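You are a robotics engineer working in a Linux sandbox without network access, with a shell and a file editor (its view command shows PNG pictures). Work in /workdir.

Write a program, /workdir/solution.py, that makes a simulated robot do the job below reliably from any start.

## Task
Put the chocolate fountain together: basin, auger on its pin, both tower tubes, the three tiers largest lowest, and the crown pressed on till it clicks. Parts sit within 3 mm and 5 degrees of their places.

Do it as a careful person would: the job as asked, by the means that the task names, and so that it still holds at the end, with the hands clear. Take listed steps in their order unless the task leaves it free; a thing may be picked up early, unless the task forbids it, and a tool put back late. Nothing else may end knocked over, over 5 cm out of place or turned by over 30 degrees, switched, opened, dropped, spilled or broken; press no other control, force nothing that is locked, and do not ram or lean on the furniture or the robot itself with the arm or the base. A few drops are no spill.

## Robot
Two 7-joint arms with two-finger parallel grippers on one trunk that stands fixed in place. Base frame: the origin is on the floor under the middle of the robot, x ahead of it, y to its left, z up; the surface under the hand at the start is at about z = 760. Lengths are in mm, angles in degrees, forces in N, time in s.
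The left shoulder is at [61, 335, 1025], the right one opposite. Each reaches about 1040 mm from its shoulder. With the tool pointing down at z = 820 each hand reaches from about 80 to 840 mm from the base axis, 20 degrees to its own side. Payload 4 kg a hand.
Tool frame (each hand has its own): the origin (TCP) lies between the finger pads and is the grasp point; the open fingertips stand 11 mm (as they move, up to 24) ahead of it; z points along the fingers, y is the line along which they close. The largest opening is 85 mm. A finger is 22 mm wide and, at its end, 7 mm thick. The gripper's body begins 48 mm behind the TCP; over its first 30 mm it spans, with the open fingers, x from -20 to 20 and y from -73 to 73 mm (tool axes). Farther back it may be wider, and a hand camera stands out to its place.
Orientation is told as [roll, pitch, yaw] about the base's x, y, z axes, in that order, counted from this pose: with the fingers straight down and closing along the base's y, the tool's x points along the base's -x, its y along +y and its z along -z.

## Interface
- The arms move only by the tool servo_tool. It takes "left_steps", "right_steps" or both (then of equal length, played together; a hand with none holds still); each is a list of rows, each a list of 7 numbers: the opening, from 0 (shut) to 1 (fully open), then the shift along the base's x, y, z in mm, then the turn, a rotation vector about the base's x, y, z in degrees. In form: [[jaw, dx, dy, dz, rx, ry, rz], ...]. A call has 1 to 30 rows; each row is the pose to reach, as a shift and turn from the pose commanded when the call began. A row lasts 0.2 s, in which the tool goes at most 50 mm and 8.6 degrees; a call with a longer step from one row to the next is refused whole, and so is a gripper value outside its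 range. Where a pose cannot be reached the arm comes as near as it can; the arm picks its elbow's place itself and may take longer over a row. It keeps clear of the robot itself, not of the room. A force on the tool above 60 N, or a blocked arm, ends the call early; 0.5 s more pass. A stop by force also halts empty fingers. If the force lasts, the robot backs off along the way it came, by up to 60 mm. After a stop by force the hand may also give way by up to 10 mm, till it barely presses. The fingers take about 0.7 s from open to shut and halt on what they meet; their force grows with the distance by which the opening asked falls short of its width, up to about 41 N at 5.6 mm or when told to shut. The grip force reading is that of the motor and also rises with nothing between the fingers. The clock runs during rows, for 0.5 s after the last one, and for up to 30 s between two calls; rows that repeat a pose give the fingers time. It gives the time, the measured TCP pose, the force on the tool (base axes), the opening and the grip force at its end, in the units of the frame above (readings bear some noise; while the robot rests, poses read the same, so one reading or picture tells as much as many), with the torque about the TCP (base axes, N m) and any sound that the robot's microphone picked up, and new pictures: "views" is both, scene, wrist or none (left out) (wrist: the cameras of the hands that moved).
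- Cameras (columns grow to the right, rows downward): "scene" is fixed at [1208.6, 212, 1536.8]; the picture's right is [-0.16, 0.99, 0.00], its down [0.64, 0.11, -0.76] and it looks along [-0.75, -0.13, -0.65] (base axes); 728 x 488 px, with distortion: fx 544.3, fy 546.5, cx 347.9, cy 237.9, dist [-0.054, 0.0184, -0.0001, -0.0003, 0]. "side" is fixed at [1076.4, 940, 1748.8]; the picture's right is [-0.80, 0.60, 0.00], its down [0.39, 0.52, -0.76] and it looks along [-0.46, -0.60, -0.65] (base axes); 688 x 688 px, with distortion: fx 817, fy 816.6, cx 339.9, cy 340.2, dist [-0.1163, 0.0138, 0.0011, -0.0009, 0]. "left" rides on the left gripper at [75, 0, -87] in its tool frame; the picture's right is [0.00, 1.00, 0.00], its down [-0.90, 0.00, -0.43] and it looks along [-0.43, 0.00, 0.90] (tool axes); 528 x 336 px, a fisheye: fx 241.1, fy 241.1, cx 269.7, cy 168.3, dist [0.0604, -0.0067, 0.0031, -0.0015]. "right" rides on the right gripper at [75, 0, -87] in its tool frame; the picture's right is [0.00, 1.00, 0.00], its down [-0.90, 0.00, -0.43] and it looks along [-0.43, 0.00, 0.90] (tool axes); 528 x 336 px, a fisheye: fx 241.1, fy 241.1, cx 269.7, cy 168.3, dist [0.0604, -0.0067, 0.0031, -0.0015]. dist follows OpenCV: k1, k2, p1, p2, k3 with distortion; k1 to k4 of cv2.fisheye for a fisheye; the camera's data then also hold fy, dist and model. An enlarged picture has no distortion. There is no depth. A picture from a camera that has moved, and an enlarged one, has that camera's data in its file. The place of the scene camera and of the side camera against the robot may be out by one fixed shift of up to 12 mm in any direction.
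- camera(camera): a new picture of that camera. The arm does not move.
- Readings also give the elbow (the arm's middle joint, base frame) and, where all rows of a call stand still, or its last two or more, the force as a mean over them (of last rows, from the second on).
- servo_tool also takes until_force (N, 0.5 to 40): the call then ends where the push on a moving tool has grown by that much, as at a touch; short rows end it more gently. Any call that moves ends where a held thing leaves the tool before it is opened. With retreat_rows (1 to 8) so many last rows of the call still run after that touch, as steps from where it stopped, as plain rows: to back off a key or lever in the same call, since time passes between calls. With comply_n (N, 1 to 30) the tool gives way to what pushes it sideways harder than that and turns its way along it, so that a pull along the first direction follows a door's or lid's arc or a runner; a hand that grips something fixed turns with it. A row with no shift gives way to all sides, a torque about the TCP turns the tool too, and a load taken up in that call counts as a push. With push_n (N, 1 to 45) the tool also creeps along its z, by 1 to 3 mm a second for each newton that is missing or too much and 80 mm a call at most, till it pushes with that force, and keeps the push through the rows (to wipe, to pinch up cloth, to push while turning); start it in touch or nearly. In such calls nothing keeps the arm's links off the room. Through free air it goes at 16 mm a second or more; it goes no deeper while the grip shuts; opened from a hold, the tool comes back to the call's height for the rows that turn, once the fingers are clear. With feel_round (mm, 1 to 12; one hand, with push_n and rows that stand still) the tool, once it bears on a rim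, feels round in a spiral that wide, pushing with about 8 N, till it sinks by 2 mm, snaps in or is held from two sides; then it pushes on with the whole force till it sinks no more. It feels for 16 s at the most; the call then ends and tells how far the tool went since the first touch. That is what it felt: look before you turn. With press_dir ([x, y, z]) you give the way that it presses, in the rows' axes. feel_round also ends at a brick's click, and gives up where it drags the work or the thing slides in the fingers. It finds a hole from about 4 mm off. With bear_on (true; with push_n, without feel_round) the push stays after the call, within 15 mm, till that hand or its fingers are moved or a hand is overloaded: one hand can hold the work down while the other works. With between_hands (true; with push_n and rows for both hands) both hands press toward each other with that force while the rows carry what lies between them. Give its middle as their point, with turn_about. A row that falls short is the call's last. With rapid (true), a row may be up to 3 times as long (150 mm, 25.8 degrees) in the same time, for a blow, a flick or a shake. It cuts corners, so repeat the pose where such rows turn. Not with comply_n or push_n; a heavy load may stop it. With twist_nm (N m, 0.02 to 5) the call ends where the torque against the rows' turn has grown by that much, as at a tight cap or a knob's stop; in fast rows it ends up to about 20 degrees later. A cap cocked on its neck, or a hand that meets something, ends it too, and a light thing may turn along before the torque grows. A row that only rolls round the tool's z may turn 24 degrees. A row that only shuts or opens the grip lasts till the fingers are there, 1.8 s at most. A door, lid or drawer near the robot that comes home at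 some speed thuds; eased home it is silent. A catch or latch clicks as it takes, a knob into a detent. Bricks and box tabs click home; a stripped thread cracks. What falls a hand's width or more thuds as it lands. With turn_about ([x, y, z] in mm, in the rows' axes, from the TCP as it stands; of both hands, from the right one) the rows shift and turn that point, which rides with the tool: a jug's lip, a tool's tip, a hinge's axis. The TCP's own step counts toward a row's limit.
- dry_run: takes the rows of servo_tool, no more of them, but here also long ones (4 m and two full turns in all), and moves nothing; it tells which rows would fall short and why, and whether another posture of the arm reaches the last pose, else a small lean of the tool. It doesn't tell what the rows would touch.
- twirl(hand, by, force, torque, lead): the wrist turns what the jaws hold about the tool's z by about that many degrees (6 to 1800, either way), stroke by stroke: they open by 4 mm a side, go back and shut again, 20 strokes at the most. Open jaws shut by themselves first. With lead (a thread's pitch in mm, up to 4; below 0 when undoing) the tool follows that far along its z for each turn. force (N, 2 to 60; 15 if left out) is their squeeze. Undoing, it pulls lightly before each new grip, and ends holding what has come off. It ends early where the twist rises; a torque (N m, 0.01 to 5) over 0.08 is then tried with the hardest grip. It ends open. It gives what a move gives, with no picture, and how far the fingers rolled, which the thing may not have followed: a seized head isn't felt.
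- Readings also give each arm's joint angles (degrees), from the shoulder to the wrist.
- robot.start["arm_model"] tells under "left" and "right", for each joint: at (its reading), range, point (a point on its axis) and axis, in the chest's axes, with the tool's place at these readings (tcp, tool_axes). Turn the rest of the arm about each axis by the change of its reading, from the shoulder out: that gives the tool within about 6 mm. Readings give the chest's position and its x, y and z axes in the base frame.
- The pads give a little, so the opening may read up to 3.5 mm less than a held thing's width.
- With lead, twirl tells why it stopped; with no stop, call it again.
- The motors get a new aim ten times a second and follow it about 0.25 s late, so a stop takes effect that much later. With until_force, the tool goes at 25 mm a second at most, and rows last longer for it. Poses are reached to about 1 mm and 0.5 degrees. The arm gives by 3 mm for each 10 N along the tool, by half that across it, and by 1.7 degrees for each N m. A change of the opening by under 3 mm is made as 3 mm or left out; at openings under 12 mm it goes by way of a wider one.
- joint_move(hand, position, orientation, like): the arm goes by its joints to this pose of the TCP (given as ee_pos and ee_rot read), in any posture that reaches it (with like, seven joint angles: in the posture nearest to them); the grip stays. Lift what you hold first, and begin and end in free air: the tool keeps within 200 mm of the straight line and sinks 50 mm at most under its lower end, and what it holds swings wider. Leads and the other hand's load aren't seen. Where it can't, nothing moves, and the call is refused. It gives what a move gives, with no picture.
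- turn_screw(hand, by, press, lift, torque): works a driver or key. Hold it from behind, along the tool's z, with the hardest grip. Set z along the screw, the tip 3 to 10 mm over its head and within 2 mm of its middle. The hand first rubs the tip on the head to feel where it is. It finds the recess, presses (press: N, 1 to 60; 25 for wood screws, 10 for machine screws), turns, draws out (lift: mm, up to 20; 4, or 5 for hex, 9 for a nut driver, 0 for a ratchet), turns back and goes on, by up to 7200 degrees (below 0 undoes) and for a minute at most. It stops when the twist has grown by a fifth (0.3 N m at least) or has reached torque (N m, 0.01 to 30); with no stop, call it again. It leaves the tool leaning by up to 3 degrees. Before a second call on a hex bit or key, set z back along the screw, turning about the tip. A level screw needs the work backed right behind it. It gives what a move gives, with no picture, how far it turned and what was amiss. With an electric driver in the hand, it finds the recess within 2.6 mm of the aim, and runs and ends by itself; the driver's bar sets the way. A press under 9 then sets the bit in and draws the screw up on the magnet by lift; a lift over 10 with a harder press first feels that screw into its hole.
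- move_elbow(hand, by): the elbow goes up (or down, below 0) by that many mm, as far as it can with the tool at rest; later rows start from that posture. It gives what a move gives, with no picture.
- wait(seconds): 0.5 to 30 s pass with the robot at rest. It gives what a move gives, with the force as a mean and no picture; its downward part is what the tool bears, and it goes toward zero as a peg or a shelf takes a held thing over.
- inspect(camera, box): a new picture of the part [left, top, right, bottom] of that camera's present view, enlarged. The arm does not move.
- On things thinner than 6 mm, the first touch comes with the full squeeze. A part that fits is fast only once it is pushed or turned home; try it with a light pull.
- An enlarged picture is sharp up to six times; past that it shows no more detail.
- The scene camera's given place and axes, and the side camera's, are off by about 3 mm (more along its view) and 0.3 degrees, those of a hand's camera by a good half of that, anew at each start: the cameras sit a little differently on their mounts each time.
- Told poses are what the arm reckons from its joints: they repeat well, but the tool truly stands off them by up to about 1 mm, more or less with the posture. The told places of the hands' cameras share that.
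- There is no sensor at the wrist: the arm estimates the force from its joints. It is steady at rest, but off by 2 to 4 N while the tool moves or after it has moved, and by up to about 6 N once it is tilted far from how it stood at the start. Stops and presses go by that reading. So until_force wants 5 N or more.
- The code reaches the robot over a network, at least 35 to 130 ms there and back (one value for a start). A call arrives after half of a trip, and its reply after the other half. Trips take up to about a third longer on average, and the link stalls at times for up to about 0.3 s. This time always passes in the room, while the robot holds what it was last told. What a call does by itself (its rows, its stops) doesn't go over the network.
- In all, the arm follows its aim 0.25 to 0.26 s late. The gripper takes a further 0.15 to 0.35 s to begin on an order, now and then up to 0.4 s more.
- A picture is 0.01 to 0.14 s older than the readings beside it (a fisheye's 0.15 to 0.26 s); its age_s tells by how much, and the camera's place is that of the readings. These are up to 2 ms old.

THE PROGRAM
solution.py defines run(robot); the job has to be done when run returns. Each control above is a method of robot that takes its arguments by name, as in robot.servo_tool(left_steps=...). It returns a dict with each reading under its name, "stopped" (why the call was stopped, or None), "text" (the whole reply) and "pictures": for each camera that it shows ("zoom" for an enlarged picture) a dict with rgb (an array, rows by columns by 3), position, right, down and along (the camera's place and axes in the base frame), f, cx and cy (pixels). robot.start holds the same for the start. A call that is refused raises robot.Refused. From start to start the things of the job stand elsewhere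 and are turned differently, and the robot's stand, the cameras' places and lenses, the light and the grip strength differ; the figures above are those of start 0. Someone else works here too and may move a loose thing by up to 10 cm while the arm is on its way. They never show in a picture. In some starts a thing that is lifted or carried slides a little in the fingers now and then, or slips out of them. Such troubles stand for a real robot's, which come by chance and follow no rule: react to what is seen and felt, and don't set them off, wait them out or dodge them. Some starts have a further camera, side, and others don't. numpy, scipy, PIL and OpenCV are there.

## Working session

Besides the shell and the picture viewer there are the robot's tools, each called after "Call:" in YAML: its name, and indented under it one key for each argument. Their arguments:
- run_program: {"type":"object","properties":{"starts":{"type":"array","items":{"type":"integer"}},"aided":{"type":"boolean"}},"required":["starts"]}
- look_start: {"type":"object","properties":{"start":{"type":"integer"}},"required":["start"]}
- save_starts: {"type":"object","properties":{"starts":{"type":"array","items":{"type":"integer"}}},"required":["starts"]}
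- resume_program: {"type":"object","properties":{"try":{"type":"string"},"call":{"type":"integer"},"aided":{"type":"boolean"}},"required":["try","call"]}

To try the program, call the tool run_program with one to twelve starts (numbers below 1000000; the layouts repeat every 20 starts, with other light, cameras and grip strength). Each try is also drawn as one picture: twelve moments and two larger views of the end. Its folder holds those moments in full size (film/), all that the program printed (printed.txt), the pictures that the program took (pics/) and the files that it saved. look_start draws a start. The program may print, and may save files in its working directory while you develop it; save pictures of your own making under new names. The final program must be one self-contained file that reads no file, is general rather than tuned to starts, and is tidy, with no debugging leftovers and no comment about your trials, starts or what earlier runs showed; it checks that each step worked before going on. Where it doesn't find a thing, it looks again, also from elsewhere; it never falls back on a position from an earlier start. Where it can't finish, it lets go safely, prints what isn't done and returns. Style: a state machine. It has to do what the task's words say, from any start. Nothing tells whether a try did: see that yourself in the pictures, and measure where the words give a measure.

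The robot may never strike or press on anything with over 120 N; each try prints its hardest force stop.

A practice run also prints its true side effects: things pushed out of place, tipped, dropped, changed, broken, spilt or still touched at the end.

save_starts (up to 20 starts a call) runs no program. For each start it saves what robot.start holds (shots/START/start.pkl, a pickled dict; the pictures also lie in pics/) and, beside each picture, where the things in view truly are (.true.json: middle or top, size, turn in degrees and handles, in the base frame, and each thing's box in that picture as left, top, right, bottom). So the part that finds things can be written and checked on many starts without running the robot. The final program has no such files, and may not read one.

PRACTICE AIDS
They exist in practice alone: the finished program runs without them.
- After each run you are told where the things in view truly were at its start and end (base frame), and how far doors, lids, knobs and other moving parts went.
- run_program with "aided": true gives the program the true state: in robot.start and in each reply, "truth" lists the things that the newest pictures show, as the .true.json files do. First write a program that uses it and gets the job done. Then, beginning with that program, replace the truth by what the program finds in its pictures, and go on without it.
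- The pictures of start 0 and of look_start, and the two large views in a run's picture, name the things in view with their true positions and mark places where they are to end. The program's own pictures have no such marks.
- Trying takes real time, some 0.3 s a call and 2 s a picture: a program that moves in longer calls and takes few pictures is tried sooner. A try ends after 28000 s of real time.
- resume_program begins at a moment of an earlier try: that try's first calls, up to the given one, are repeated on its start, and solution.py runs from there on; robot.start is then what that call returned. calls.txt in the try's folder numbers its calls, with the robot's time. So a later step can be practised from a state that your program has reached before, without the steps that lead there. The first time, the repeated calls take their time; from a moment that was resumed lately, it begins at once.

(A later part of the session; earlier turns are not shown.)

```bash
cd /workdir; grep -A22 "^approach crown" runs/018_start67/log.txt | cut -c1-230 | head -30; echo; grep -B6 -A6 "no way there; nothing moved$" runs/018_start64/log.txt | cut -c1-200 | head -20; echo; grep -A16 "^approach crown" runs/018_start71/log.txt | cut -c1-200
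```

```text
approach crown t=675.8 #390
   plan right (54, 9, 0, 0, 0) 76.0  [-16.  34. -28. 125.  34.  28.  51.] [ 31.  41. -31.  64.  20.  80.   2.] 0 3
   still_there fountain cr m=0.66 mid=[ 400.41 -298.46  771.47] tilt=0.0 moved=[0.27 0.08 0.12] err=[ 0.41 -0.46  0.47] ttilt=0
   still_there fountain cr m=0.77 mid=[ 400.23 -298.31  771.53] tilt=0.0 moved=[-0.18  0.15  0.07] err=[ 0.23 -0.31  0.53] ttilt=0
   still_there fountain cr m=0.66 mid=[ 400.25 -298.26  771.48] tilt=0.0 moved=[ 0.02  0.05 -0.05] err=[ 0.25 -0.26  0.48] ttilt=0
   #407 servo_tool [400.0, -298.7, 907.4] F [-0.2, 0.0, -1.2] w 19.6 ['stopped in row 5 (right hand): the held thing left the tool']
crown: the right hand met something on its way
recover crown t=703.6 #407
   #408 wait [400.1, -298.7, 907.3] F [-0.3, 0.1, -1.0] w 0.0 ['heard: thud, thud']
survey crown t=709.3 #411
   find_base fountain ba m=0.79 mid=[455.11  71.04 827.91] tilt=0.0 moved=[ 1.11  1.04 -0.09] err=[-0.89  1.04 -0.09] ttilt=0
   search_tower fountain cr m=0.24 mid=[456.44  74.01 962.12] tilt=2.8 moved=[ 1.33  2.96 -1.38]
crown: it is nowhere to be seen
recover crown t=843.6 #464
survey crown t=843.6 #464
   find_base fountain ba m=0.80 mid=[455.17  71.14 827.74] tilt=0.0 moved=[-0.83  1.14 -0.26] err=[-0.83  1.14 -0.26] ttilt=0
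   search_tower fountain cr m=0.24 mid=[456.67  71.14 961.2 ] tilt=3.2 moved=[ 1.5  0.  -2.3]
crown: it is nowhere to be seen
recover crown t=972.9 #522
survey crown t=972.9 #522
   find_base fountain ba m=0.80 mid=[455.26  71.11 827.88] tilt=0.0 moved=[ 1.26  1.11 -0.12] err=[-0.74  1.11 -0.12] ttilt=0
   search_tower fountain cr m=0.24 mid=[456.73  74.11 962.41] tilt=2.5 moved=[ 1.47  3.01 -1.09]
crown: it is nowhere to be seen

   check_grip fountain cr m=0.54 mid=[ 455.88   21.19 1002.05] tilt=0.4 moved=[ 0.68 -0.15  0.23] err=[-0.12  0.19  1.05] ttilt=0
   check_grip fountain cr m=0.54 mid=[ 455.89   21.23 1002.05] tilt=0.6 moved=[ 0.67 -0.57  0.55] err=[-0.11  0.23  1.05] ttilt=0
   #419 servo_tool [454.4, 21.0, 983.8] F [0.0, -0.6, -0.5] w 53.2 ['stopped in row 4 (right hand): touch']
   lowered 1.6 [ 23.4  36.6 -34.1  72.7  20.6  76.8  31.3]
   verify fountain cr m=0.77 mid=[454.16  21.5  965.15] tilt=0.1 moved=[-0.36  0.37  1.65] err=[0.16 0.5  1.15] ttilt=0
press crown t=712.1 #428
   #429 joint_move REFUSED it found no way there; nothing moved
crown: it found no way there; nothing moved
recover crown t=712.1 #429
survey crown t=712.1 #429
   find_base fountain ba m=0.77 mid=[454.8   19.75 828.35] tilt=0.0 moved=[ 0.8  -0.25  0.35] err=[-0.2  -0.25  0.35] ttilt=0
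   measure fountain cr m=0.27 mid=[666.16 440.5  770.99] tilt=0.0
   search_tower fountain cr m=0.84 mid=[454.31  21.47 964.85] tilt=0.1 moved=[-0.49  1.72  1.35] err=[0.31 0.47 0.85] ttilt=0
   verify fountain cr m=0.84 mid=[454.18  21.22 965.06] tilt=0.2 moved=[-0.61  1.47  1.56] err=[0.18 0.22 1.06] ttilt=0

approach crown t=671.9 #391
   plan right (54, 9, 0, 0, 0) 76.0  [-19.  41. -31. 110.  33.  38.  72.] [ 29.  53. -32.  40.  25.  92.  55.] 0 6
   still_there fountain cr m=0.63 mid=[ 479.58 -312.24  771.55] tilt=0.0 moved=[ 0.   -0.01  0.15] err=[ 0.58 -0.24  0.55] ttilt=0
   still_there fountain cr m=0.74 mid=[ 479.31 -311.69  771.88] tilt=0.0 moved=[-0.28  0.55  0.33] err=[0.31 0.31 0.88] ttilt=0
   still_there fountain cr m=0.63 mid=[ 479.33 -311.59  771.36] tilt=0.0 moved=[ 0.02  0.1  -0.52] err=[0.33 0.41 0.36] ttilt=0
   check_tower fountain ba m=0.72 mid=[555.63  70.04 827.99] tilt=0.1 moved=[ 0.6   0.12 -0.61] err=[ 0.63  0.04 -0.01] ttilt=0
   check_grip fountain cr m=0.57 mid=[ 555.06   70.81 1002.83] tilt=0.5 moved=[0.23 0.3  0.27] err=[0.06 0.81 0.83] ttilt=0
   check_grip fountain cr m=0.57 mid=[ 555.06   70.81 1002.83] tilt=0.5 moved=[ 0.34 -0.12  0.34] err=[0.06 0.81 0.83] ttilt=0
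   #419 servo_tool [555.3, 70.7, 983.5] F [-1.9, 0.5, 2.2] w 53.5 ['stopped in row 4 (right hand): touch']
   lowered 1.0 [ 31.4  52.5 -25.9  39.1  20.7  91.6  57.5]
crown: the right hand cannot get a view of it
recover crown t=714.8 #425
survey crown t=714.8 #425
   find_base fountain ba m=0.70 mid=[555.7   69.99 828.22] tilt=0.0 moved=[-0.3  -0.01  0.22] err=[ 0.7  -0.01  0.22] ttilt=0
   search_tower fountain cr m=0.78 mid=[555.65  70.68 965.12] tilt=0.6 moved=[-0.05  0.69  1.62] err=[0.65 0.68 1.12] ttilt=0
   verify fountain cr m=0.79 mid=[555.39  70.73 965.35] tilt=0.4 moved=[-0.31  0.73  1.85] err=[0.39 0.73 1.35] ttilt=0
press crown t=848.2 #482
```

```bash
cd /workdir && grep -v "measure\|find_base\|check_tower" runs/018_start74/log.txt | cut -c1-190 | head -110
```

```text
survey basin t=0.0 #0
   calibrate left [505.14 -79.84 759.87] [ 77.27   1.54 -91.96] 0.0
   calibrate right [505.47 -80.65 760.  ] [ 73.63  -0.26 -85.74] 0.1
approach basin t=269.5 #128
   plan left (31, 4, 0, 0, 0) 53.0  [ -6.  49. -38.  96.  39.  49. 130.] [ 26.  57. -38.  65.  34.  68. 132.] 1 19
   still_there fountain ba m=0.94 mid=[525.29 182.48 777.6 ] tilt=0.0 moved=[ 0.62 -0.05 -0.02] err=[ 0.29  0.48 -0.4 ] ttilt=0
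   still_there fountain ba m=0.83 mid=[525.01 182.45 777.57] tilt=0.0 moved=[-0.28 -0.03 -0.04] err=[ 0.01  0.45 -0.43] ttilt=0
   still_there fountain ba m=0.86 mid=[525.19 182.57 777.73] tilt=0.0 moved=[0.17 0.12 0.16] err=[ 0.19  0.57 -0.27] ttilt=0
   #146 servo_tool [525.2, 182.8, 818.9] F [0.8, 0.2, -2.0] w 0.0 ['stopped in row 1 (left hand): the held thing left the tool']
basin: the left hand met something on its way
recover basin t=304.1 #146
survey basin t=310.6 #150
approach basin t=489.8 #227
   plan left (31, 4, 0, 0, 0) 53.0  [  14.   43.   -6.   97.    6.   41. -143.] [  33.   53.  -22.   66.   19.   65. -115.] 74 92
   still_there fountain ba m=0.93 mid=[527.11 182.9  777.21] tilt=0.0 moved=[ 0.59 -0.07 -0.16] err=[ 0.11 -0.1  -0.79] ttilt=0
   still_there fountain ba m=0.88 mid=[527.22 182.77 777.49] tilt=0.0 moved=[ 0.11 -0.13  0.28] err=[ 0.22 -0.23 -0.51] ttilt=0
   still_there fountain ba m=0.86 mid=[527.64 182.77 777.59] tilt=0.0 moved=[0.42 0.   0.1 ] err=[ 0.64 -0.23 -0.41] ttilt=0
   check_grip fountain ba m=0.76 mid=[504.79 -80.6  887.88] tilt=0.2 moved=[-0.32  0.04  0.09] err=[-0.21 -0.6  -0.12] ttilt=0
   check_grip fountain ba m=0.76 mid=[504.79 -80.6  887.87] tilt=0.2 moved=[-3.21 -5.01  1.29] err=[-0.21 -0.6  -0.13] ttilt=0
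   #256 servo_tool [505.4, -80.0, 836.6] F [0.9, -1.3, -1.2] w 30.0 ['stopped in row 7 (left hand): touch']
   lowered -0.5 [  31.    53.5  -25.2   66.1   22.2   64.8 -116.1]
   verify fountain ba m=0.87 mid=[505.41 -79.48 827.32] tilt=0.1 moved=[ 0.34  1.13 -0.68] err=[-0.59  0.52 -0.68] ttilt=0
approach auger t=538.4 #265
   plan right (8, 122, 0, 0, 0) 30.0  [-12.  35. -31.  87.  20.  63.  57.] [ 11.  34. -31.  78.  18.  73.  32.] 0 1
   still_there auger m=0.55 mid=[ 550.47 -270.08  841.83] tilt=0.0 moved=[ 0.44 -0.94 -0.07] err=[ 0.47 -1.08 -0.17] ttilt=0 dyaw=0.8
   still_there auger m=0.61 mid=[ 550.56 -269.57  841.68] tilt=0.0 moved=[ 0.09  0.51 -0.15] err=[ 0.56 -0.57 -0.32] ttilt=0 dyaw=0.7
   still_there auger m=0.65 mid=[ 550.4  -269.69  841.77] tilt=0.0 moved=[-0.16 -0.12  0.09] err=[ 0.4  -0.69 -0.23] ttilt=0 dyaw=0.8
   check_grip auger m=0.66 mid=[506.06 -80.95 940.17] tilt=0.6 moved=[ 0.52 -0.28 -0.69] err=[ 0.06 -0.95 -0.83] ttilt=0 dyaw=-0.4
   check_grip auger m=0.66 mid=[505.99 -81.22 939.54] tilt=0.6 moved=[ 6.22 20.13 -6.08] err=[-0.01 -1.22 -1.46] ttilt=0 dyaw=-0.6
   #294 servo_tool [505.0, -80.3, 972.7] F [-0.5, 2.1, 0.1] w 7.6 ['stopped in row 5 (right hand): touch']
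   lowered -1.2 [ 12.3  33.4 -28.4  78.4  15.5  71.7  33.5]
   verify auger m=0.70 mid=[504.71 -80.94 895.15] tilt=0.4 moved=[-0.36 -0.33 -0.85] err=[-0.29 -1.94 -0.85] ttilt=0 dyaw=-0.2
approach wide tube t=587.3 #303
   plan right (38, 54, 0, 0, 0) 60.0 ASIDE [479.59 182.57 760.  ] [ 13.  60. -37.  57.  33.  72. 135.] [ 39.  64. -36.  47.  33.  77. 115.] 96 101
   still_there wide tower  m=0.70 mid=[620.73 -35.42 798.42] tilt=0.0 moved=[0.34 0.28 0.21] err=[ 0.73 -0.42  0.42] ttilt=0
   still_there wide tower  m=0.76 mid=[620.01 -35.84 798.43] tilt=0.0 moved=[-0.72 -0.42  0.01] err=[ 0.01 -0.84  0.43] ttilt=0
   still_there wide tower  m=0.72 mid=[619.81 -35.62 798.42] tilt=0.0 moved=[-0.2   0.22 -0.01] err=[-0.19 -0.62  0.42] ttilt=0
   #319 dry_run None F None w None ['right hand would fall short: row 2, 3, 4 (row 2: the arm would meet the other arm; short by 3.0 mm and 0.0 degrees; no clear posture reaches the last pos
   #321 joint_move REFUSED it found no way there; nothing moved
wide tube: it found no way there; nothing moved
recover wide tube t=616.0 #321
   #323 servo_tool [620.9, -84.9, 836.6] F [0.4, 0.8, -0.5] w 37.5 ['stopped in row 20 (right hand): touch']
survey wide tube t=628.2 #326
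approach wide tube t=784.9 #395
   plan right (38, 54, 0, 0, 0) 60.0 ASIDE [502.39 143.08 760.  ] [  3.  62. -52.  63.  46.  74. 145.] [ 34.  62. -37.  52.  34.  75. 132.] 19 27
   still_there wide tower  m=0.75 mid=[621.4  -84.89 798.43] tilt=0.0 moved=[0.84 0.05 0.17] err=[ 0.4  -0.89  0.43] ttilt=0
   still_there wide tower  m=0.81 mid=[620.88 -85.39 798.43] tilt=0.0 moved=[-0.53 -0.5  -0.01] err=[-0.12 -1.39  0.43] ttilt=0
   still_there wide tower  m=0.03 mid=[624.36 -90.7  798.4 ] tilt=0.0 moved=[ 3.48 -5.31 -0.03]
wide tube: it is no longer where it was
recover wide tube t=819.3 #407
survey wide tube t=821.7 #408
approach wide tube t=968.0 #477
   plan left (38, 54, 0, 0, 0) 60.0 ASIDE [550.44 222.26 760.  ] [ 20.  61. -34.  52.  30.  74.  89.] [ -6.  43. -31.  91.  26.  53.  56.] 98 103
   still_there wide tower  m=0.71 mid=[613.06 -11.2  798.32] tilt=0.0 moved=[0.02 0.03 0.21] err=[ 0.06 -0.2   0.32] ttilt=0
   still_there wide tower  m=0.74 mid=[613.04 -11.03 798.42] tilt=0.0 moved=[-0.03  0.16  0.1 ] err=[ 0.04 -0.03  0.42] ttilt=0
   still_there wide tower  m=0.71 mid=[612.95 -11.26 798.03] tilt=0.0 moved=[-0.09 -0.23 -0.38] err=[-0.05 -0.26  0.03] ttilt=0
   #498 servo_tool [550.2, 222.4, 836.3] F [2.2, -0.5, -0.5] w 38.3 ['stopped in row 6 (left hand): touch']
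approach wide tube t=1016.1 #500
   plan left (38, 52, 45, -11, 0) 60.0  [  30.   48.  -13.   98.   62.   66. -143.] [  50.   41.  -18.  101.   81.   51. -124.] 0 11
   still_there wide tower  m=0.80 mid=[549.66 223.27 798.41] tilt=0.4 moved=[-0.83  0.69  0.38] err=[-0.34  1.27  0.41] ttilt=0
   still_there wide tower  m=0.84 mid=[549.96 222.73 798.43] tilt=0.4 moved=[ 0.29 -0.54  0.02] err=[-0.04  0.73  0.43] ttilt=0
   still_there wide tower  m=0.82 mid=[550.25 222.5  798.19] tilt=0.4 moved=[ 0.3  -0.22 -0.24] err=[0.25 0.5  0.19] ttilt=0
   check_grip wide tower  m=0.68 mid=[ 505.32  -80.6  1028.33] tilt=0.4 moved=[ 0.   -0.16 -0.31] err=[0.32 0.4  0.33] ttilt=1
   check_grip wide tower  m=0.69 mid=[ 505.3   -80.6  1028.47] tilt=0.4 moved=[ 6.03 -0.15 -1.46] err=[0.3  0.4  0.47] ttilt=1
   #529 servo_tool [496.4, -80.7, 890.2] F [2.0, -1.4, 1.0] w 38.1 ['stopped in row 22 (left hand): touch']
   lowered 0.1 [  40.1   45.   -34.9  100.5   88.1   61.8 -125.1]
   verify wide tower  m=0.71 mid=[504.89 -80.22 851.88] tilt=0.2 moved=[-0.39  0.92  0.88] err=[-0.11  0.78  0.88] ttilt=0
approach narrow tube t=1076.8 #537
   plan right (31, 57, 0, 0, 0) 53.0  [-46.  33. -28. 110.  22.  42.  81.] [  7.  37. -38.  80.  23.  71. 133.] 0 9
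   still_there narrow towe m=0.78 mid=[ 424.07 -512.59  804.63] tilt=0.0 moved=[ 0.44 -0.58  0.29] err=[ 0.07 -0.59  0.63] ttilt=0
   still_there narrow towe m=0.76 mid=[ 423.84 -512.05  804.81] tilt=0.0 moved=[-0.22  0.54  0.18] err=[-0.16 -0.05  0.81] ttilt=0
   still_there narrow towe m=0.73 mid=[ 423.97 -511.66  804.76] tilt=0.0 moved=[ 0.13  0.39 -0.05] err=[-0.03  0.34  0.76] ttilt=0
   #555 servo_tool [423.8, -512.3, 942.8] F [0.0, 0.4, -1.6] w 0.0 ['stopped in row 4 (right hand): the held thing left the tool']
narrow tube: the right hand met something on its way
recover narrow tube t=1107.5 #555
survey narrow tube t=1112.4 #559
approach narrow tube t=1262.7 #625
   plan right (31, 40, 75, 0, 9) 41.0  [-42.  55. -22.  76.  14.  71. -21.] [-40.  66. -52. 105. -43.  43. 134.] 21 42
   still_there narrow towe m=0.33 mid=[ 483.49 -561.    777.36] tilt=93.2 moved=[ 0.17  0.95 -0.14] err=[-0.51 -0.   -0.64] ttilt=93
   still_there narrow towe m=0.39 mid=[ 483.78 -561.99  777.74] tilt=93.2 moved=[ 0.29 -0.99  0.38] err=[-0.22 -0.99 -0.26] ttilt=93
   still_there narrow towe m=0.72 mid=[ 484.21 -562.49  778.46] tilt=93.2 moved=[ 0.43 -0.5   0.72] err=[ 0.21 -1.49  0.46] ttilt=93
   check_grip narrow towe m=0.61 mid=[ 504.8   -81.63 1035.22] tilt=0.4 moved=[ 0.48 -0.4   0.35] err=[-0.2  -0.63  0.22] ttilt=0
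   check_grip narrow towe m=0.61 mid=[ 504.82  -82.02 1035.23] tilt=0.8 moved=[ 0.5  -2.96  0.64] err=[-0.18 -1.02  0.23] ttilt=0
   #653 servo_tool [505.0, -93.4, 916.9] F [-1.3, -0.2, 1.8] w 30.8 ['stopped in row 14 (right hand): touch']
   lowered -0.2 [-48.   87.1 -79.1 104.4  10.2  33.3  87.6]
   verify narrow towe m=0.79 mid=[505.13 -80.04 920.28] tilt=0.1 moved=[0.05 0.95 1.28] err=[ 0.13 -0.04  1.28] ttilt=0
approach large tier t=1319.6 #662
   plan left (46, 22, 45, -11, 0) 68.0  [  23.   46.    7.  112.   63.   46. -148.] [  50.   41.  -18.  101.   80.   51. -123.] 0 39
   still_there large fount m=0.79 mid=[516.18 417.32 778.57] tilt=0.0 moved=[-0.15  1.07 -0.36] err=[-0.82  0.32 -0.43] ttilt=0
   still_there large fount m=0.71 mid=[516.64 416.92 778.47] tilt=0.0 moved=[ 0.46 -0.4  -0.1 ] err=[-0.36 -0.08 -0.53] ttilt=0
   still_there large fount m=0.69 mid=[517.01 416.83 778.47] tilt=0.0 moved=[ 0.37 -0.09 -0.  ] err=[ 0.01 -0.17 -0.53] ttilt=0
   #681 servo_tool [505.3, 146.6, 1087.4] F [1.9, 1.0, -0.1] w 15.9 ['heard: thud', 'stopped in row 9 (left hand): the held thing left the tool']
large tier: the left hand met something on its way
recover large tier t=1356.7 #681
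survey large tier t=1360.7 #684
approach large tier t=1491.6 #747
   plan left (46, 22, 45, -11, 0) 68.0  [-46.  59. -53. 123.   2.  -2.  74.] [ -5.  47. -50. 107.   4.   6.  47.] 0 39
   still_there large fount m=0.70 mid=[524.18 196.4  778.43] tilt=0.0 moved=[ 0.71  0.16 -0.43] err=[ 0.18  0.4  -0.57] ttilt=0
   still_there large fount m=0.73 mid=[523.7  196.18 778.55] tilt=0.0 moved=[-0.48 -0.22  0.12] err=[-0.3   0.18 -0.45] ttilt=0
   still_there large fount m=0.71 mid=[523.47 196.16 778.57] tilt=0.0 moved=[-0.23 -0.03  0.01] err=[-0.53  0.16 -0.43] ttilt=0
   check_grip large fount m=0.73 mid=[ 505.4   -80.66 1010.65] tilt=0.2 moved=[0.04 0.74 0.27] err=[-0.6   0.34 -0.35] ttilt=0
   check_grip large fount m=0.73 mid=[ 505.41  -80.66 1010.64] tilt=0.2 moved=[ 0.35 -0.36  0.06] err=[-0.59  0.34 -0.36] ttilt=0
   #776 servo_tool [503.8, -74.8, 926.9] F [1.2, 1.3, -0.7] w 45.1 ['stopped in row 13 (left hand): touch']
   #778 servo_tool [501.4, -74.2, 889.7] F [2.7, 3.6, 8.0] w 44.8 ['the left tool went since the first touch: [-2.5, 1.5, -2.9]']
   #779 servo_tool [501.5, -74.7, 889.7] F [3.1, 1.3, 0.4] w 44.8 ['stopped in row 1 (left hand): touch']
   lowered -2.0 [ -3.4  46.4 -47.  107.9 -16.2   4.2  66.3]
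   verify large fount m=0.65 mid=[503.98 -81.02 865.8 ] tilt=0.0 moved=[-1.41  0.24 -0.2 ] err=[ 0.98 -0.02 -0.2 ] ttilt=0
approach medium tier t=1575.8 #788
   plan right (38, 20, 45, -11, 0) 60.0  [-41.  56. -41. 107. -10.  46. 123.] [-20.  46. -40.  90. -20.  57. 106.] 0 23
   still_there medium foun m=0.70 mid=[ 427.27 -222.65  780.93] tilt=0.0 moved=[ 0.12 -1.47  0.25] err=[ 0.27 -1.65  0.93] ttilt=0
```

View /workdir/runs/018_start67/film.png

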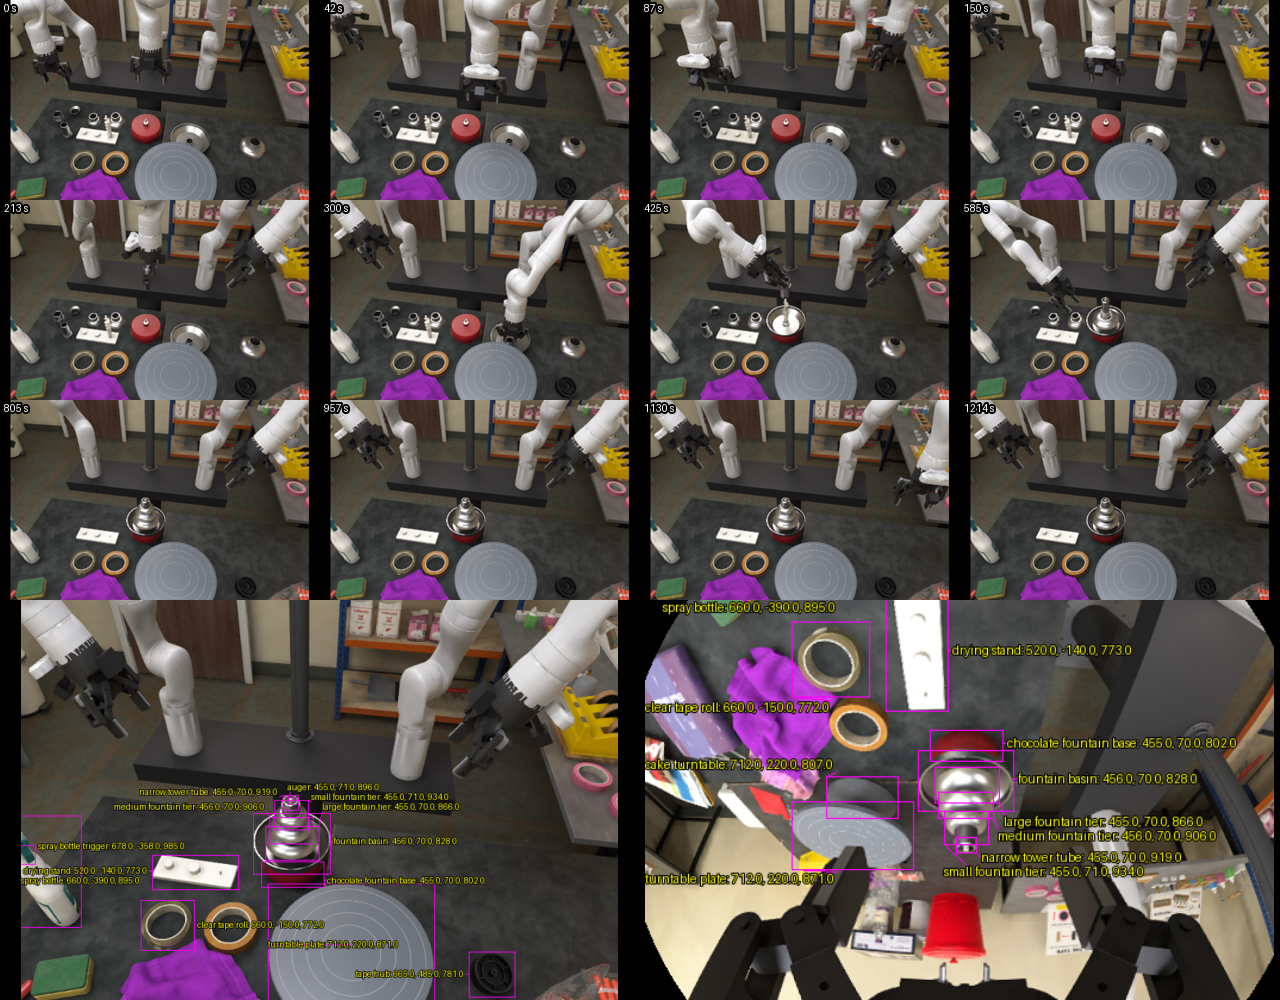

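```bash
cd /workdir && grep -A9 "^approach wide\|^approach narrow\|^approach auger" runs/018_start71/log.txt | grep -v "check_tower" | cut -c1-170; grep -h -A7 "^press" runs/018_start{61,64,65,68,69,71,72,74,76}/log.txt | grep "snap\|touch" | cut -c1-150; grep -h "#" runs/018_start*/log.txt | grep -v "touch'\]\|^approach\|^survey\|^press\|^finish\|^recover\|F .* \[\]\|snap" | cut -c1-200 | head -30;  cat runs/018_start74/calls.txt | sed -n '140,147p;550,556p;676,682p' | tr '\n' ';'; sed -n '402,408p' runs/018_start67/calls.txt | tr '\n' ';'
```

```text
approach auger t=325.3 #168
   plan right (8, 122, 0, 0, 0) 30.0  [ 15.  52. -29.  53.  23.  79.   4.] [ 30.  53. -30.  41.  23.  90.  -4.] 0 3
   still_there auger m=0.48 mid=[618.54 -49.21 841.83] tilt=0.0 moved=[-0.27 -0.   -0.03] err=[ 0.54 -0.21 -0.17] ttilt=0 dyaw=-0.1
   still_there auger m=0.61 mid=[618.65 -49.34 841.61] tilt=0.0 moved=[ 0.12 -0.13 -0.22] err=[ 0.65 -0.34 -0.39] ttilt=0 dyaw=0.7
   still_there auger m=0.61 mid=[618.86 -49.32 841.72] tilt=0.0 moved=[0.2  0.02 0.11] err=[ 0.86 -0.32 -0.28] ttilt=0 dyaw=0.2
   check_grip auger m=0.65 mid=[555.64  70.27 941.91] tilt=0.5 moved=[0.39 0.09 0.89] err=[0.64 0.27 0.91] ttilt=0 dyaw=0.1
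   check_grip auger m=0.66 mid=[555.55  70.17 941.62] tilt=0.5 moved=[15.53 15.15 -4.1 ] err=[0.55 0.17 0.62] ttilt=0 dyaw=0.4
   #197 servo_tool [555.3, 69.9, 973.1] F [-0.6, 1.2, 0.4] w 7.7 ['stopped in row 5 (right hand): touch']
   lowered 0.8 [ 30.3  51.6 -26.1  42.9  20.   87.9  -2.2]
--
approach wide tube t=386.5 #206
   plan right (38, 52, 45, -11, 0) 60.0  [  35.   67.  -19.   50.   54.   95. -132.] [  48.   48.  -19.   85.   71.   62. -120.] 14 30
   still_there wide tower  m=0.79 mid=[ 617.73 -109.31  810.71] tilt=0.0 moved=[0.21 0.18 0.42] err=[ 0.73 -0.31  0.71] ttilt=0
   still_there wide tower  m=0.83 mid=[ 617.54 -109.41  810.98] tilt=0.0 moved=[-0.19 -0.1   0.27] err=[ 0.54 -0.41  0.98] ttilt=0
   still_there wide tower  m=0.82 mid=[ 617.3  -109.34  810.53] tilt=0.0 moved=[-0.24  0.07 -0.45] err=[ 0.3  -0.34  0.53] ttilt=0
   check_grip wide tower  m=0.67 mid=[ 555.46   70.65 1029.44] tilt=0.4 moved=[-0.01  0.03 -0.2 ] err=[ 0.46 -0.35  0.44] ttilt=0
   check_grip wide tower  m=0.67 mid=[ 555.46   70.65 1029.44] tilt=0.4 moved=[ 6.05 -1.67 -1.41] err=[ 0.46 -0.35  0.44] ttilt=0
   #234 servo_tool [547.1, 72.6, 890.8] F [-2.1, -1.0, -0.8] w 37.2 ['stopped in row 22 (right hand): touch']
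   lowered 0.3 [  48.6   47.7  -18.2   85.    71.    62.  -119.3]
--
approach narrow tube t=440.2 #242
   plan right (31, 55, 45, -11, 0) 53.0  [  29.   49.  -17.   93.   70.   63. -133.] [  43.   36.  -20.   94.   74.   51. -108.] 0 14
   still_there narrow towe m=0.78 mid=[ 616.52 -168.93  816.56] tilt=0.0 moved=[0.23 0.73 0.2 ] err=[0.52 0.07 0.56] ttilt=0
   still_there narrow towe m=0.80 mid=[ 616.16 -169.36  816.74] tilt=0.0 moved=[-0.37 -0.43  0.18] err=[ 0.16 -0.36  0.74] ttilt=0
   still_there narrow towe m=0.81 mid=[ 616.01 -169.36  816.52] tilt=0.0 moved=[-0.14 -0.01 -0.22] err=[ 0.01 -0.36  0.52] ttilt=0
   check_grip narrow towe m=0.67 mid=[ 554.89   70.66 1035.03] tilt=0.2 moved=[ 0.09 -0.1  -0.07] err=[-0.11 -0.34  0.03] ttilt=0
   check_grip narrow towe m=0.67 mid=[ 554.92   70.65 1034.71] tilt=0.2 moved=[ 4.48 -0.13 -1.27] err=[-0.08 -0.35 -0.29] ttilt=0
   #270 servo_tool [546.8, 70.1, 954.5] F [0.3, -1.6, -0.5] w 30.5 ['stopped in row 14 (right hand): touch']
   lowered 0.3 [  33.9   40.3  -36.4   93.4   81.4   60.3 -110.3]
   #429 servo_tool [508.1, 12.5, 985.6] F [2.7, 1.7, 2.4] w 38.7 ['stopped in row 6 (right hand): touch']
   #432 servo_tool [508.4, 13.0, 983.6] F [3.3, -3.0, 35.6] w 38.7 ['heard: snap']
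   #494 servo_tool [455.9, 13.2, 986.2] F [2.1, -0.5, -0.3] w 39.2 ['stopped in row 6 (right hand): touch']
   #497 servo_tool [455.9, 13.9, 984.1] F [2.0, -4.8, 34.1] w 39.2 ['heard: snap']
   #430 servo_tool [410.2, 12.8, 985.8] F [-1.1, -0.8, -1.0] w 39.1 ['stopped in row 6 (right hand): touch']
   #433 servo_tool [410.0, 12.7, 984.0] F [0.5, -3.9, 34.7] w 39.1 ['heard: snap']
   #432 servo_tool [361.3, 64.5, 986.1] F [2.7, 2.8, 6.0] w 39.0 ['stopped in row 6 (right hand): touch']
   #434 servo_tool [361.5, 64.8, 984.4] F [2.8, 0.3, 25.0] w 39.0 ['heard: snap']
   #432 servo_tool [459.4, -36.8, 985.9] F [0.4, -2.0, 2.2] w 38.8 ['stopped in row 6 (right hand): touch']
   #435 servo_tool [459.4, -36.7, 984.0] F [0.5, -6.0, 33.2] w 38.8 ['heard: snap']
   #486 servo_tool [555.7, 79.5, 985.9] F [0.0, 0.4, 1.4] w 38.9 ['stopped in row 6 (left hand): touch']
   #488 servo_tool [555.3, 79.2, 984.1] F [-0.1, 2.6, 22.6] w 38.9 ['heard: snap']
   #432 servo_tool [507.7, 62.4, 985.6] F [-0.1, -0.5, 1.8] w 39.1 ['stopped in row 6 (right hand): touch']
   #434 servo_tool [507.5, 63.2, 984.2] F [1.2, -1.0, 25.0] w 39.1 ['heard: snap']
   #966 servo_tool [505.4, -89.1, 985.9] F [-0.6, -1.6, 2.1] w 39.2 ['stopped in row 6 (right hand): touch']
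   #969 servo_tool [505.1, -88.9, 984.1] F [-1.7, -3.8, 35.6] w 39.2 ['heard: snap']
   #512 servo_tool [506.1, 62.4, 986.0] F [4.9, 4.7, 2.2] w 39.2 ['stopped in row 6 (right hand): touch']
   #514 servo_tool [505.7, 62.9, 984.2] F [2.9, 2.8, 24.9] w 39.2 ['heard: snap']
   #429 joint_move REFUSED it found no way there; nothing moved
   #407 servo_tool [400.0, -298.7, 907.4] F [-0.2, 0.0, -1.2] w 19.6 ['stopped in row 5 (right hand): the held thing left the tool']
   #408 wait [400.1, -298.7, 907.3] F [-0.3, 0.1, -1.0] w 0.0 ['heard: thud, thud']
   #146 servo_tool [525.2, 182.8, 818.9] F [0.8, 0.2, -2.0] w 0.0 ['stopped in row 1 (left hand): the held thing left the tool']
   #319 dry_run None F None w None ['right hand would fall short: row 2, 3, 4 (row 2: the arm would meet the other arm; short by 3.0 mm and 0.0 degrees; no clear posture reaches the last pose from her
   #321 joint_move REFUSED it found no way there; nothing moved
   #555 servo_tool [423.8, -512.3, 942.8] F [0.0, 0.4, -1.6] w 0.0 ['stopped in row 4 (right hand): the held thing left the tool']
   #681 servo_tool [505.3, 146.6, 1087.4] F [1.9, 1.0, -0.1] w 15.9 ['heard: thud', 'stopped in row 9 (left hand): the held thing left the tool']
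   #778 servo_tool [501.4, -74.2, 889.7] F [2.7, 3.6, 8.0] w 44.8 ['the left tool went since the first touch: [-2.5, 1.5, -2.9]']
   #901 joint_move REFUSED it found no way there; nothing moved
140 299.0 s wait;141 299.1 s inspect;142 300.8 s servo_tool;143 301.9 s servo_tool;144 303.1 s servo_tool;145 303.5 s dry_run;146 304.1 s servo_tool;147 305.2 s wait;550 1104.0 s servo_tool;551 1105.1 s servo_tool;552 1106.2 s servo_tool;553 1106.4 s dry_run;554 1107.5 s servo_tool;555 1108.5 s wait;556 1110.1 s servo_tool;676 1350.1 s servo_tool;677 1351.4 s servo_tool;678 1351.8 s dry_run;679 1354.5 s servo_tool;680 1356.7 s servo_tool;681 1357.8 s wait;682 1359.5 s servo_tool;402 697.2 s inspect;403 699.5 s servo_tool;404 700.6 s servo_tool;405 701.8 s servo_tool;406 702.1 s dry_run;407 703.6 s servo_tool;408 704.7 s wait;
```

```bash
cd /workdir; ls; wc -l src/*.py; cat dev/build.sh; cat src/1_geometry.py src/2_shapes.py
```

```text
__pycache__
dev
pics
runs
shots
solution.py
src
start0
   93 src/1_geometry.py
   78 src/2_shapes.py
   45 src/2b_hand.py
  127 src/2c_parts.py
  176 src/3_vision.py
  134 src/4_survey.py
  187 src/5_arm.py
  123 src/6_plan.py
  499 src/7_job.py
 1462 total
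#!/bin/sh
cd /workdir
export LC_ALL=C
cat src/1_*.py src/2_*.py src/2b*.py src/2c*.py src/[3-7]_*.py > solution.py
[ "$1" = debug ] && cat dev/debug.py >> solution.py
python3 -m py_compile solution.py && wc -l solution.py
"""Puts the chocolate fountain together, part by part, with the two hand cameras as its eyes.

Lengths are in mm, angles in degrees and forces in N. A part's own frame has its origin in
the middle of its foot and its z along its axis.
"""
from dataclasses import dataclass
from functools import cache, cached_property

import cv2
import numpy as np
from scipy import ndimage
from scipy.spatial.transform import Rotation

UP = np.array([0.0, 0.0, 1.0])
FINGERS_DOWN = np.diag([-1.0, 1.0, -1.0])
TABLE = 760.0
STAND = 12.0                    # thickness of the drying stand that parts may be on
SIDE = {'left': 1, 'right': -1}


# ---------------------------------------------------------------------------- geometry

def rotation(vector):
    return Rotation.from_rotvec(vector, degrees=True).as_matrix()


def rotation_vector(matrix):
    return Rotation.from_matrix(matrix).as_rotvec(degrees=True)


def hand_axes(yaw, lean=0.0):
    """Tool axes for fingers that point down, leant toward the camera's side, then yawed."""
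    return Rotation.from_euler('ZY', [yaw, lean], degrees=True).as_matrix() @ FINGERS_DOWN


def unit(v):
    return v / (np.linalg.norm(v, axis=-1, keepdims=True) + 1e-12)


def angle_between(a, b):
    return float(np.degrees(np.arccos(np.clip(unit(a) @ unit(b), -1, 1))))


def wrap(angle, period=360.0):
    return (angle + period / 2) % period - period / 2


class Pose:
    def __init__(self, p, axes=np.eye(3)):
        self.p = np.array(p, float)
        self.axes = np.array(axes, float)

    def __matmul__(self, other):
        return Pose(self.to_world(other.p), self.axes @ other.axes)

    def to_world(self, points):
        return points @ self.axes.T + self.p

    def to_local(self, points):
        return (points - self.p) @ self.axes

    def inverse(self):
        return Pose(-self.p @ self.axes, self.axes.T)

    def shifted(self, by):
        return Pose(self.p + by, self.axes)

    def nudged(self, q):
        """Shifted by q[:3] and turned by q[3:], both in the pose's own axes."""
        return self @ Pose(q[:3], rotation(q[3:]))

    def toward(self, other, share):
        turn = rotation_vector(other.axes @ self.axes.T)
        return Pose(self.p + share * (other.p - self.p), rotation(share * turn) @ self.axes)

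    def gap_to(self, other):
        """Distance and angle to the other pose."""
        turn = rotation_vector(other.axes @ self.axes.T)
        return float(np.linalg.norm(other.p - self.p)), float(np.linalg.norm(turn))

    @property
    def z(self):
        return self.axes[:, 2]

    @property
    def upright(self):
        return bool(self.z[2] > 0.7)

    @property
    def yaw(self):
        return float(np.degrees(np.arctan2(self.axes[1, 0], self.axes[0, 0])))


# ---------------------------------------------------------------------------- shapes

def circle(radius, height):
    """Points on a ring round the z axis, and the ring's direction at each."""
    a = np.linspace(0, 2 * np.pi, int(np.clip(2.5 * radius, 20, 80)), endpoint=False)
    return (np.stack([radius * np.cos(a), radius * np.sin(a), 0 * a + height], 1),
            np.stack([-np.sin(a), np.cos(a), 0 * a], 1))


def segment(a, b, spacing=2.0):
    """Points on a straight edge, and its direction at each."""
    a, b = np.array(a, float), np.array(b, float)
    n = max(2, int(np.linalg.norm(b - a) / spacing))
    return a + np.outer((np.arange(n) + 0.5) / n, b - a), np.tile(unit(b - a), (n, 1))


class Shape:
    """A turned body: its section in (radius, height), its straight walls and its sharp rings, plain and fine."""

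    CELL, AROUND = 0.25, 80

    def __init__(self, section, rings, walls=(), fine_rings=(), other_edges=()):
        self.section = self.envelope = np.array(section, float)
        self.radius, self.height = self.section.max(0)
        self.slender = self.height > 3 * self.radius
        self.walls = walls
        self.edges = [circle(*ring) for ring in rings] + list(other_edges)
        self.fine_edges = [circle(*ring) for ring in fine_rings]
        cells = np.zeros((int(self.height / self.CELL) + 9, int(self.radius / self.CELL) + 5), np.uint8)
        cv2.fillPoly(cells, [np.int32(np.round(self.section / self.CELL) + [0, 4])], 1)
        self.solid = cv2.erode(cells, np.ones((3, 3), np.uint8)) > 0

    def contours(self, eye):
        """The lines along which the smooth faces turn away from the eye."""
        reach, bearing = np.hypot(eye[0], eye[1]), np.arctan2(eye[1], eye[0])
        lines = []
        for radius, low, high in self.walls:
            if reach > 1.5 * radius:
                for a in bearing + np.array([1, -1]) * np.arccos(radius / reach):
                    x, y = radius * np.cos(a), radius * np.sin(a)
                    lines.append(segment([x, y, low], [x, y, high]))
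        return lines

    def outline(self, eye, fine=True):
        """Points and directions of the edges and contours."""
        lines = self.edges + self.contours(eye) + (self.fine_edges if fine else [])
        return tuple(np.vstack(rows) for rows in zip(*lines))

    def contains(self, points):
        column = np.minimum(np.hypot(points[..., 0], points[..., 1]) / self.CELL, self.solid.shape[1] - 1)
        row = np.clip(points[..., 2] / self.CELL + 4, 0, self.solid.shape[0] - 1)
        return self.solid[np.int32(row + 0.5), np.int32(column + 0.5)]

    def hides(self, points, eye):
        """Which of the points the body hides from the eye (all in the body's frame)."""
        rays = unit(eye - points)
        size = np.hypot(self.radius, self.height / 2)
        nearest = (([0, 0, self.height / 2] - points) * rays).sum(1)
        steps = np.maximum(nearest - size, 0.5)[:, None] + np.arange(0, 2 * size, 0.7)
        return self.contains(points[:, None] + steps[..., None] * rays[:, None]).any(1)

    @cached_property
    def distances(self):
        free = np.ones((int(self.height) + 2 * self.AROUND, int(self.radius) + self.AROUND), np.uint8)
        cv2.fillPoly(free, [np.int32(np.round(self.envelope) + [0, self.AROUND])], 0)
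        return ndimage.distance_transform_edt(free)

    def distance(self, points):
        """How far the points are from the body, up to AROUND."""
        column = np.minimum(np.hypot(points[..., 0], points[..., 1]), self.distances.shape[1] - 1)
        row = np.clip(points[..., 2] + self.AROUND, 0, self.distances.shape[0] - 1)
        return self.distances[np.int32(row + 0.5), np.int32(column + 0.5)]

    @cached_property
    def surface(self):
        return np.vstack([circle(r, z)[0][::2] for r, z in self.envelope if r > 0.4 * self.radius])
```

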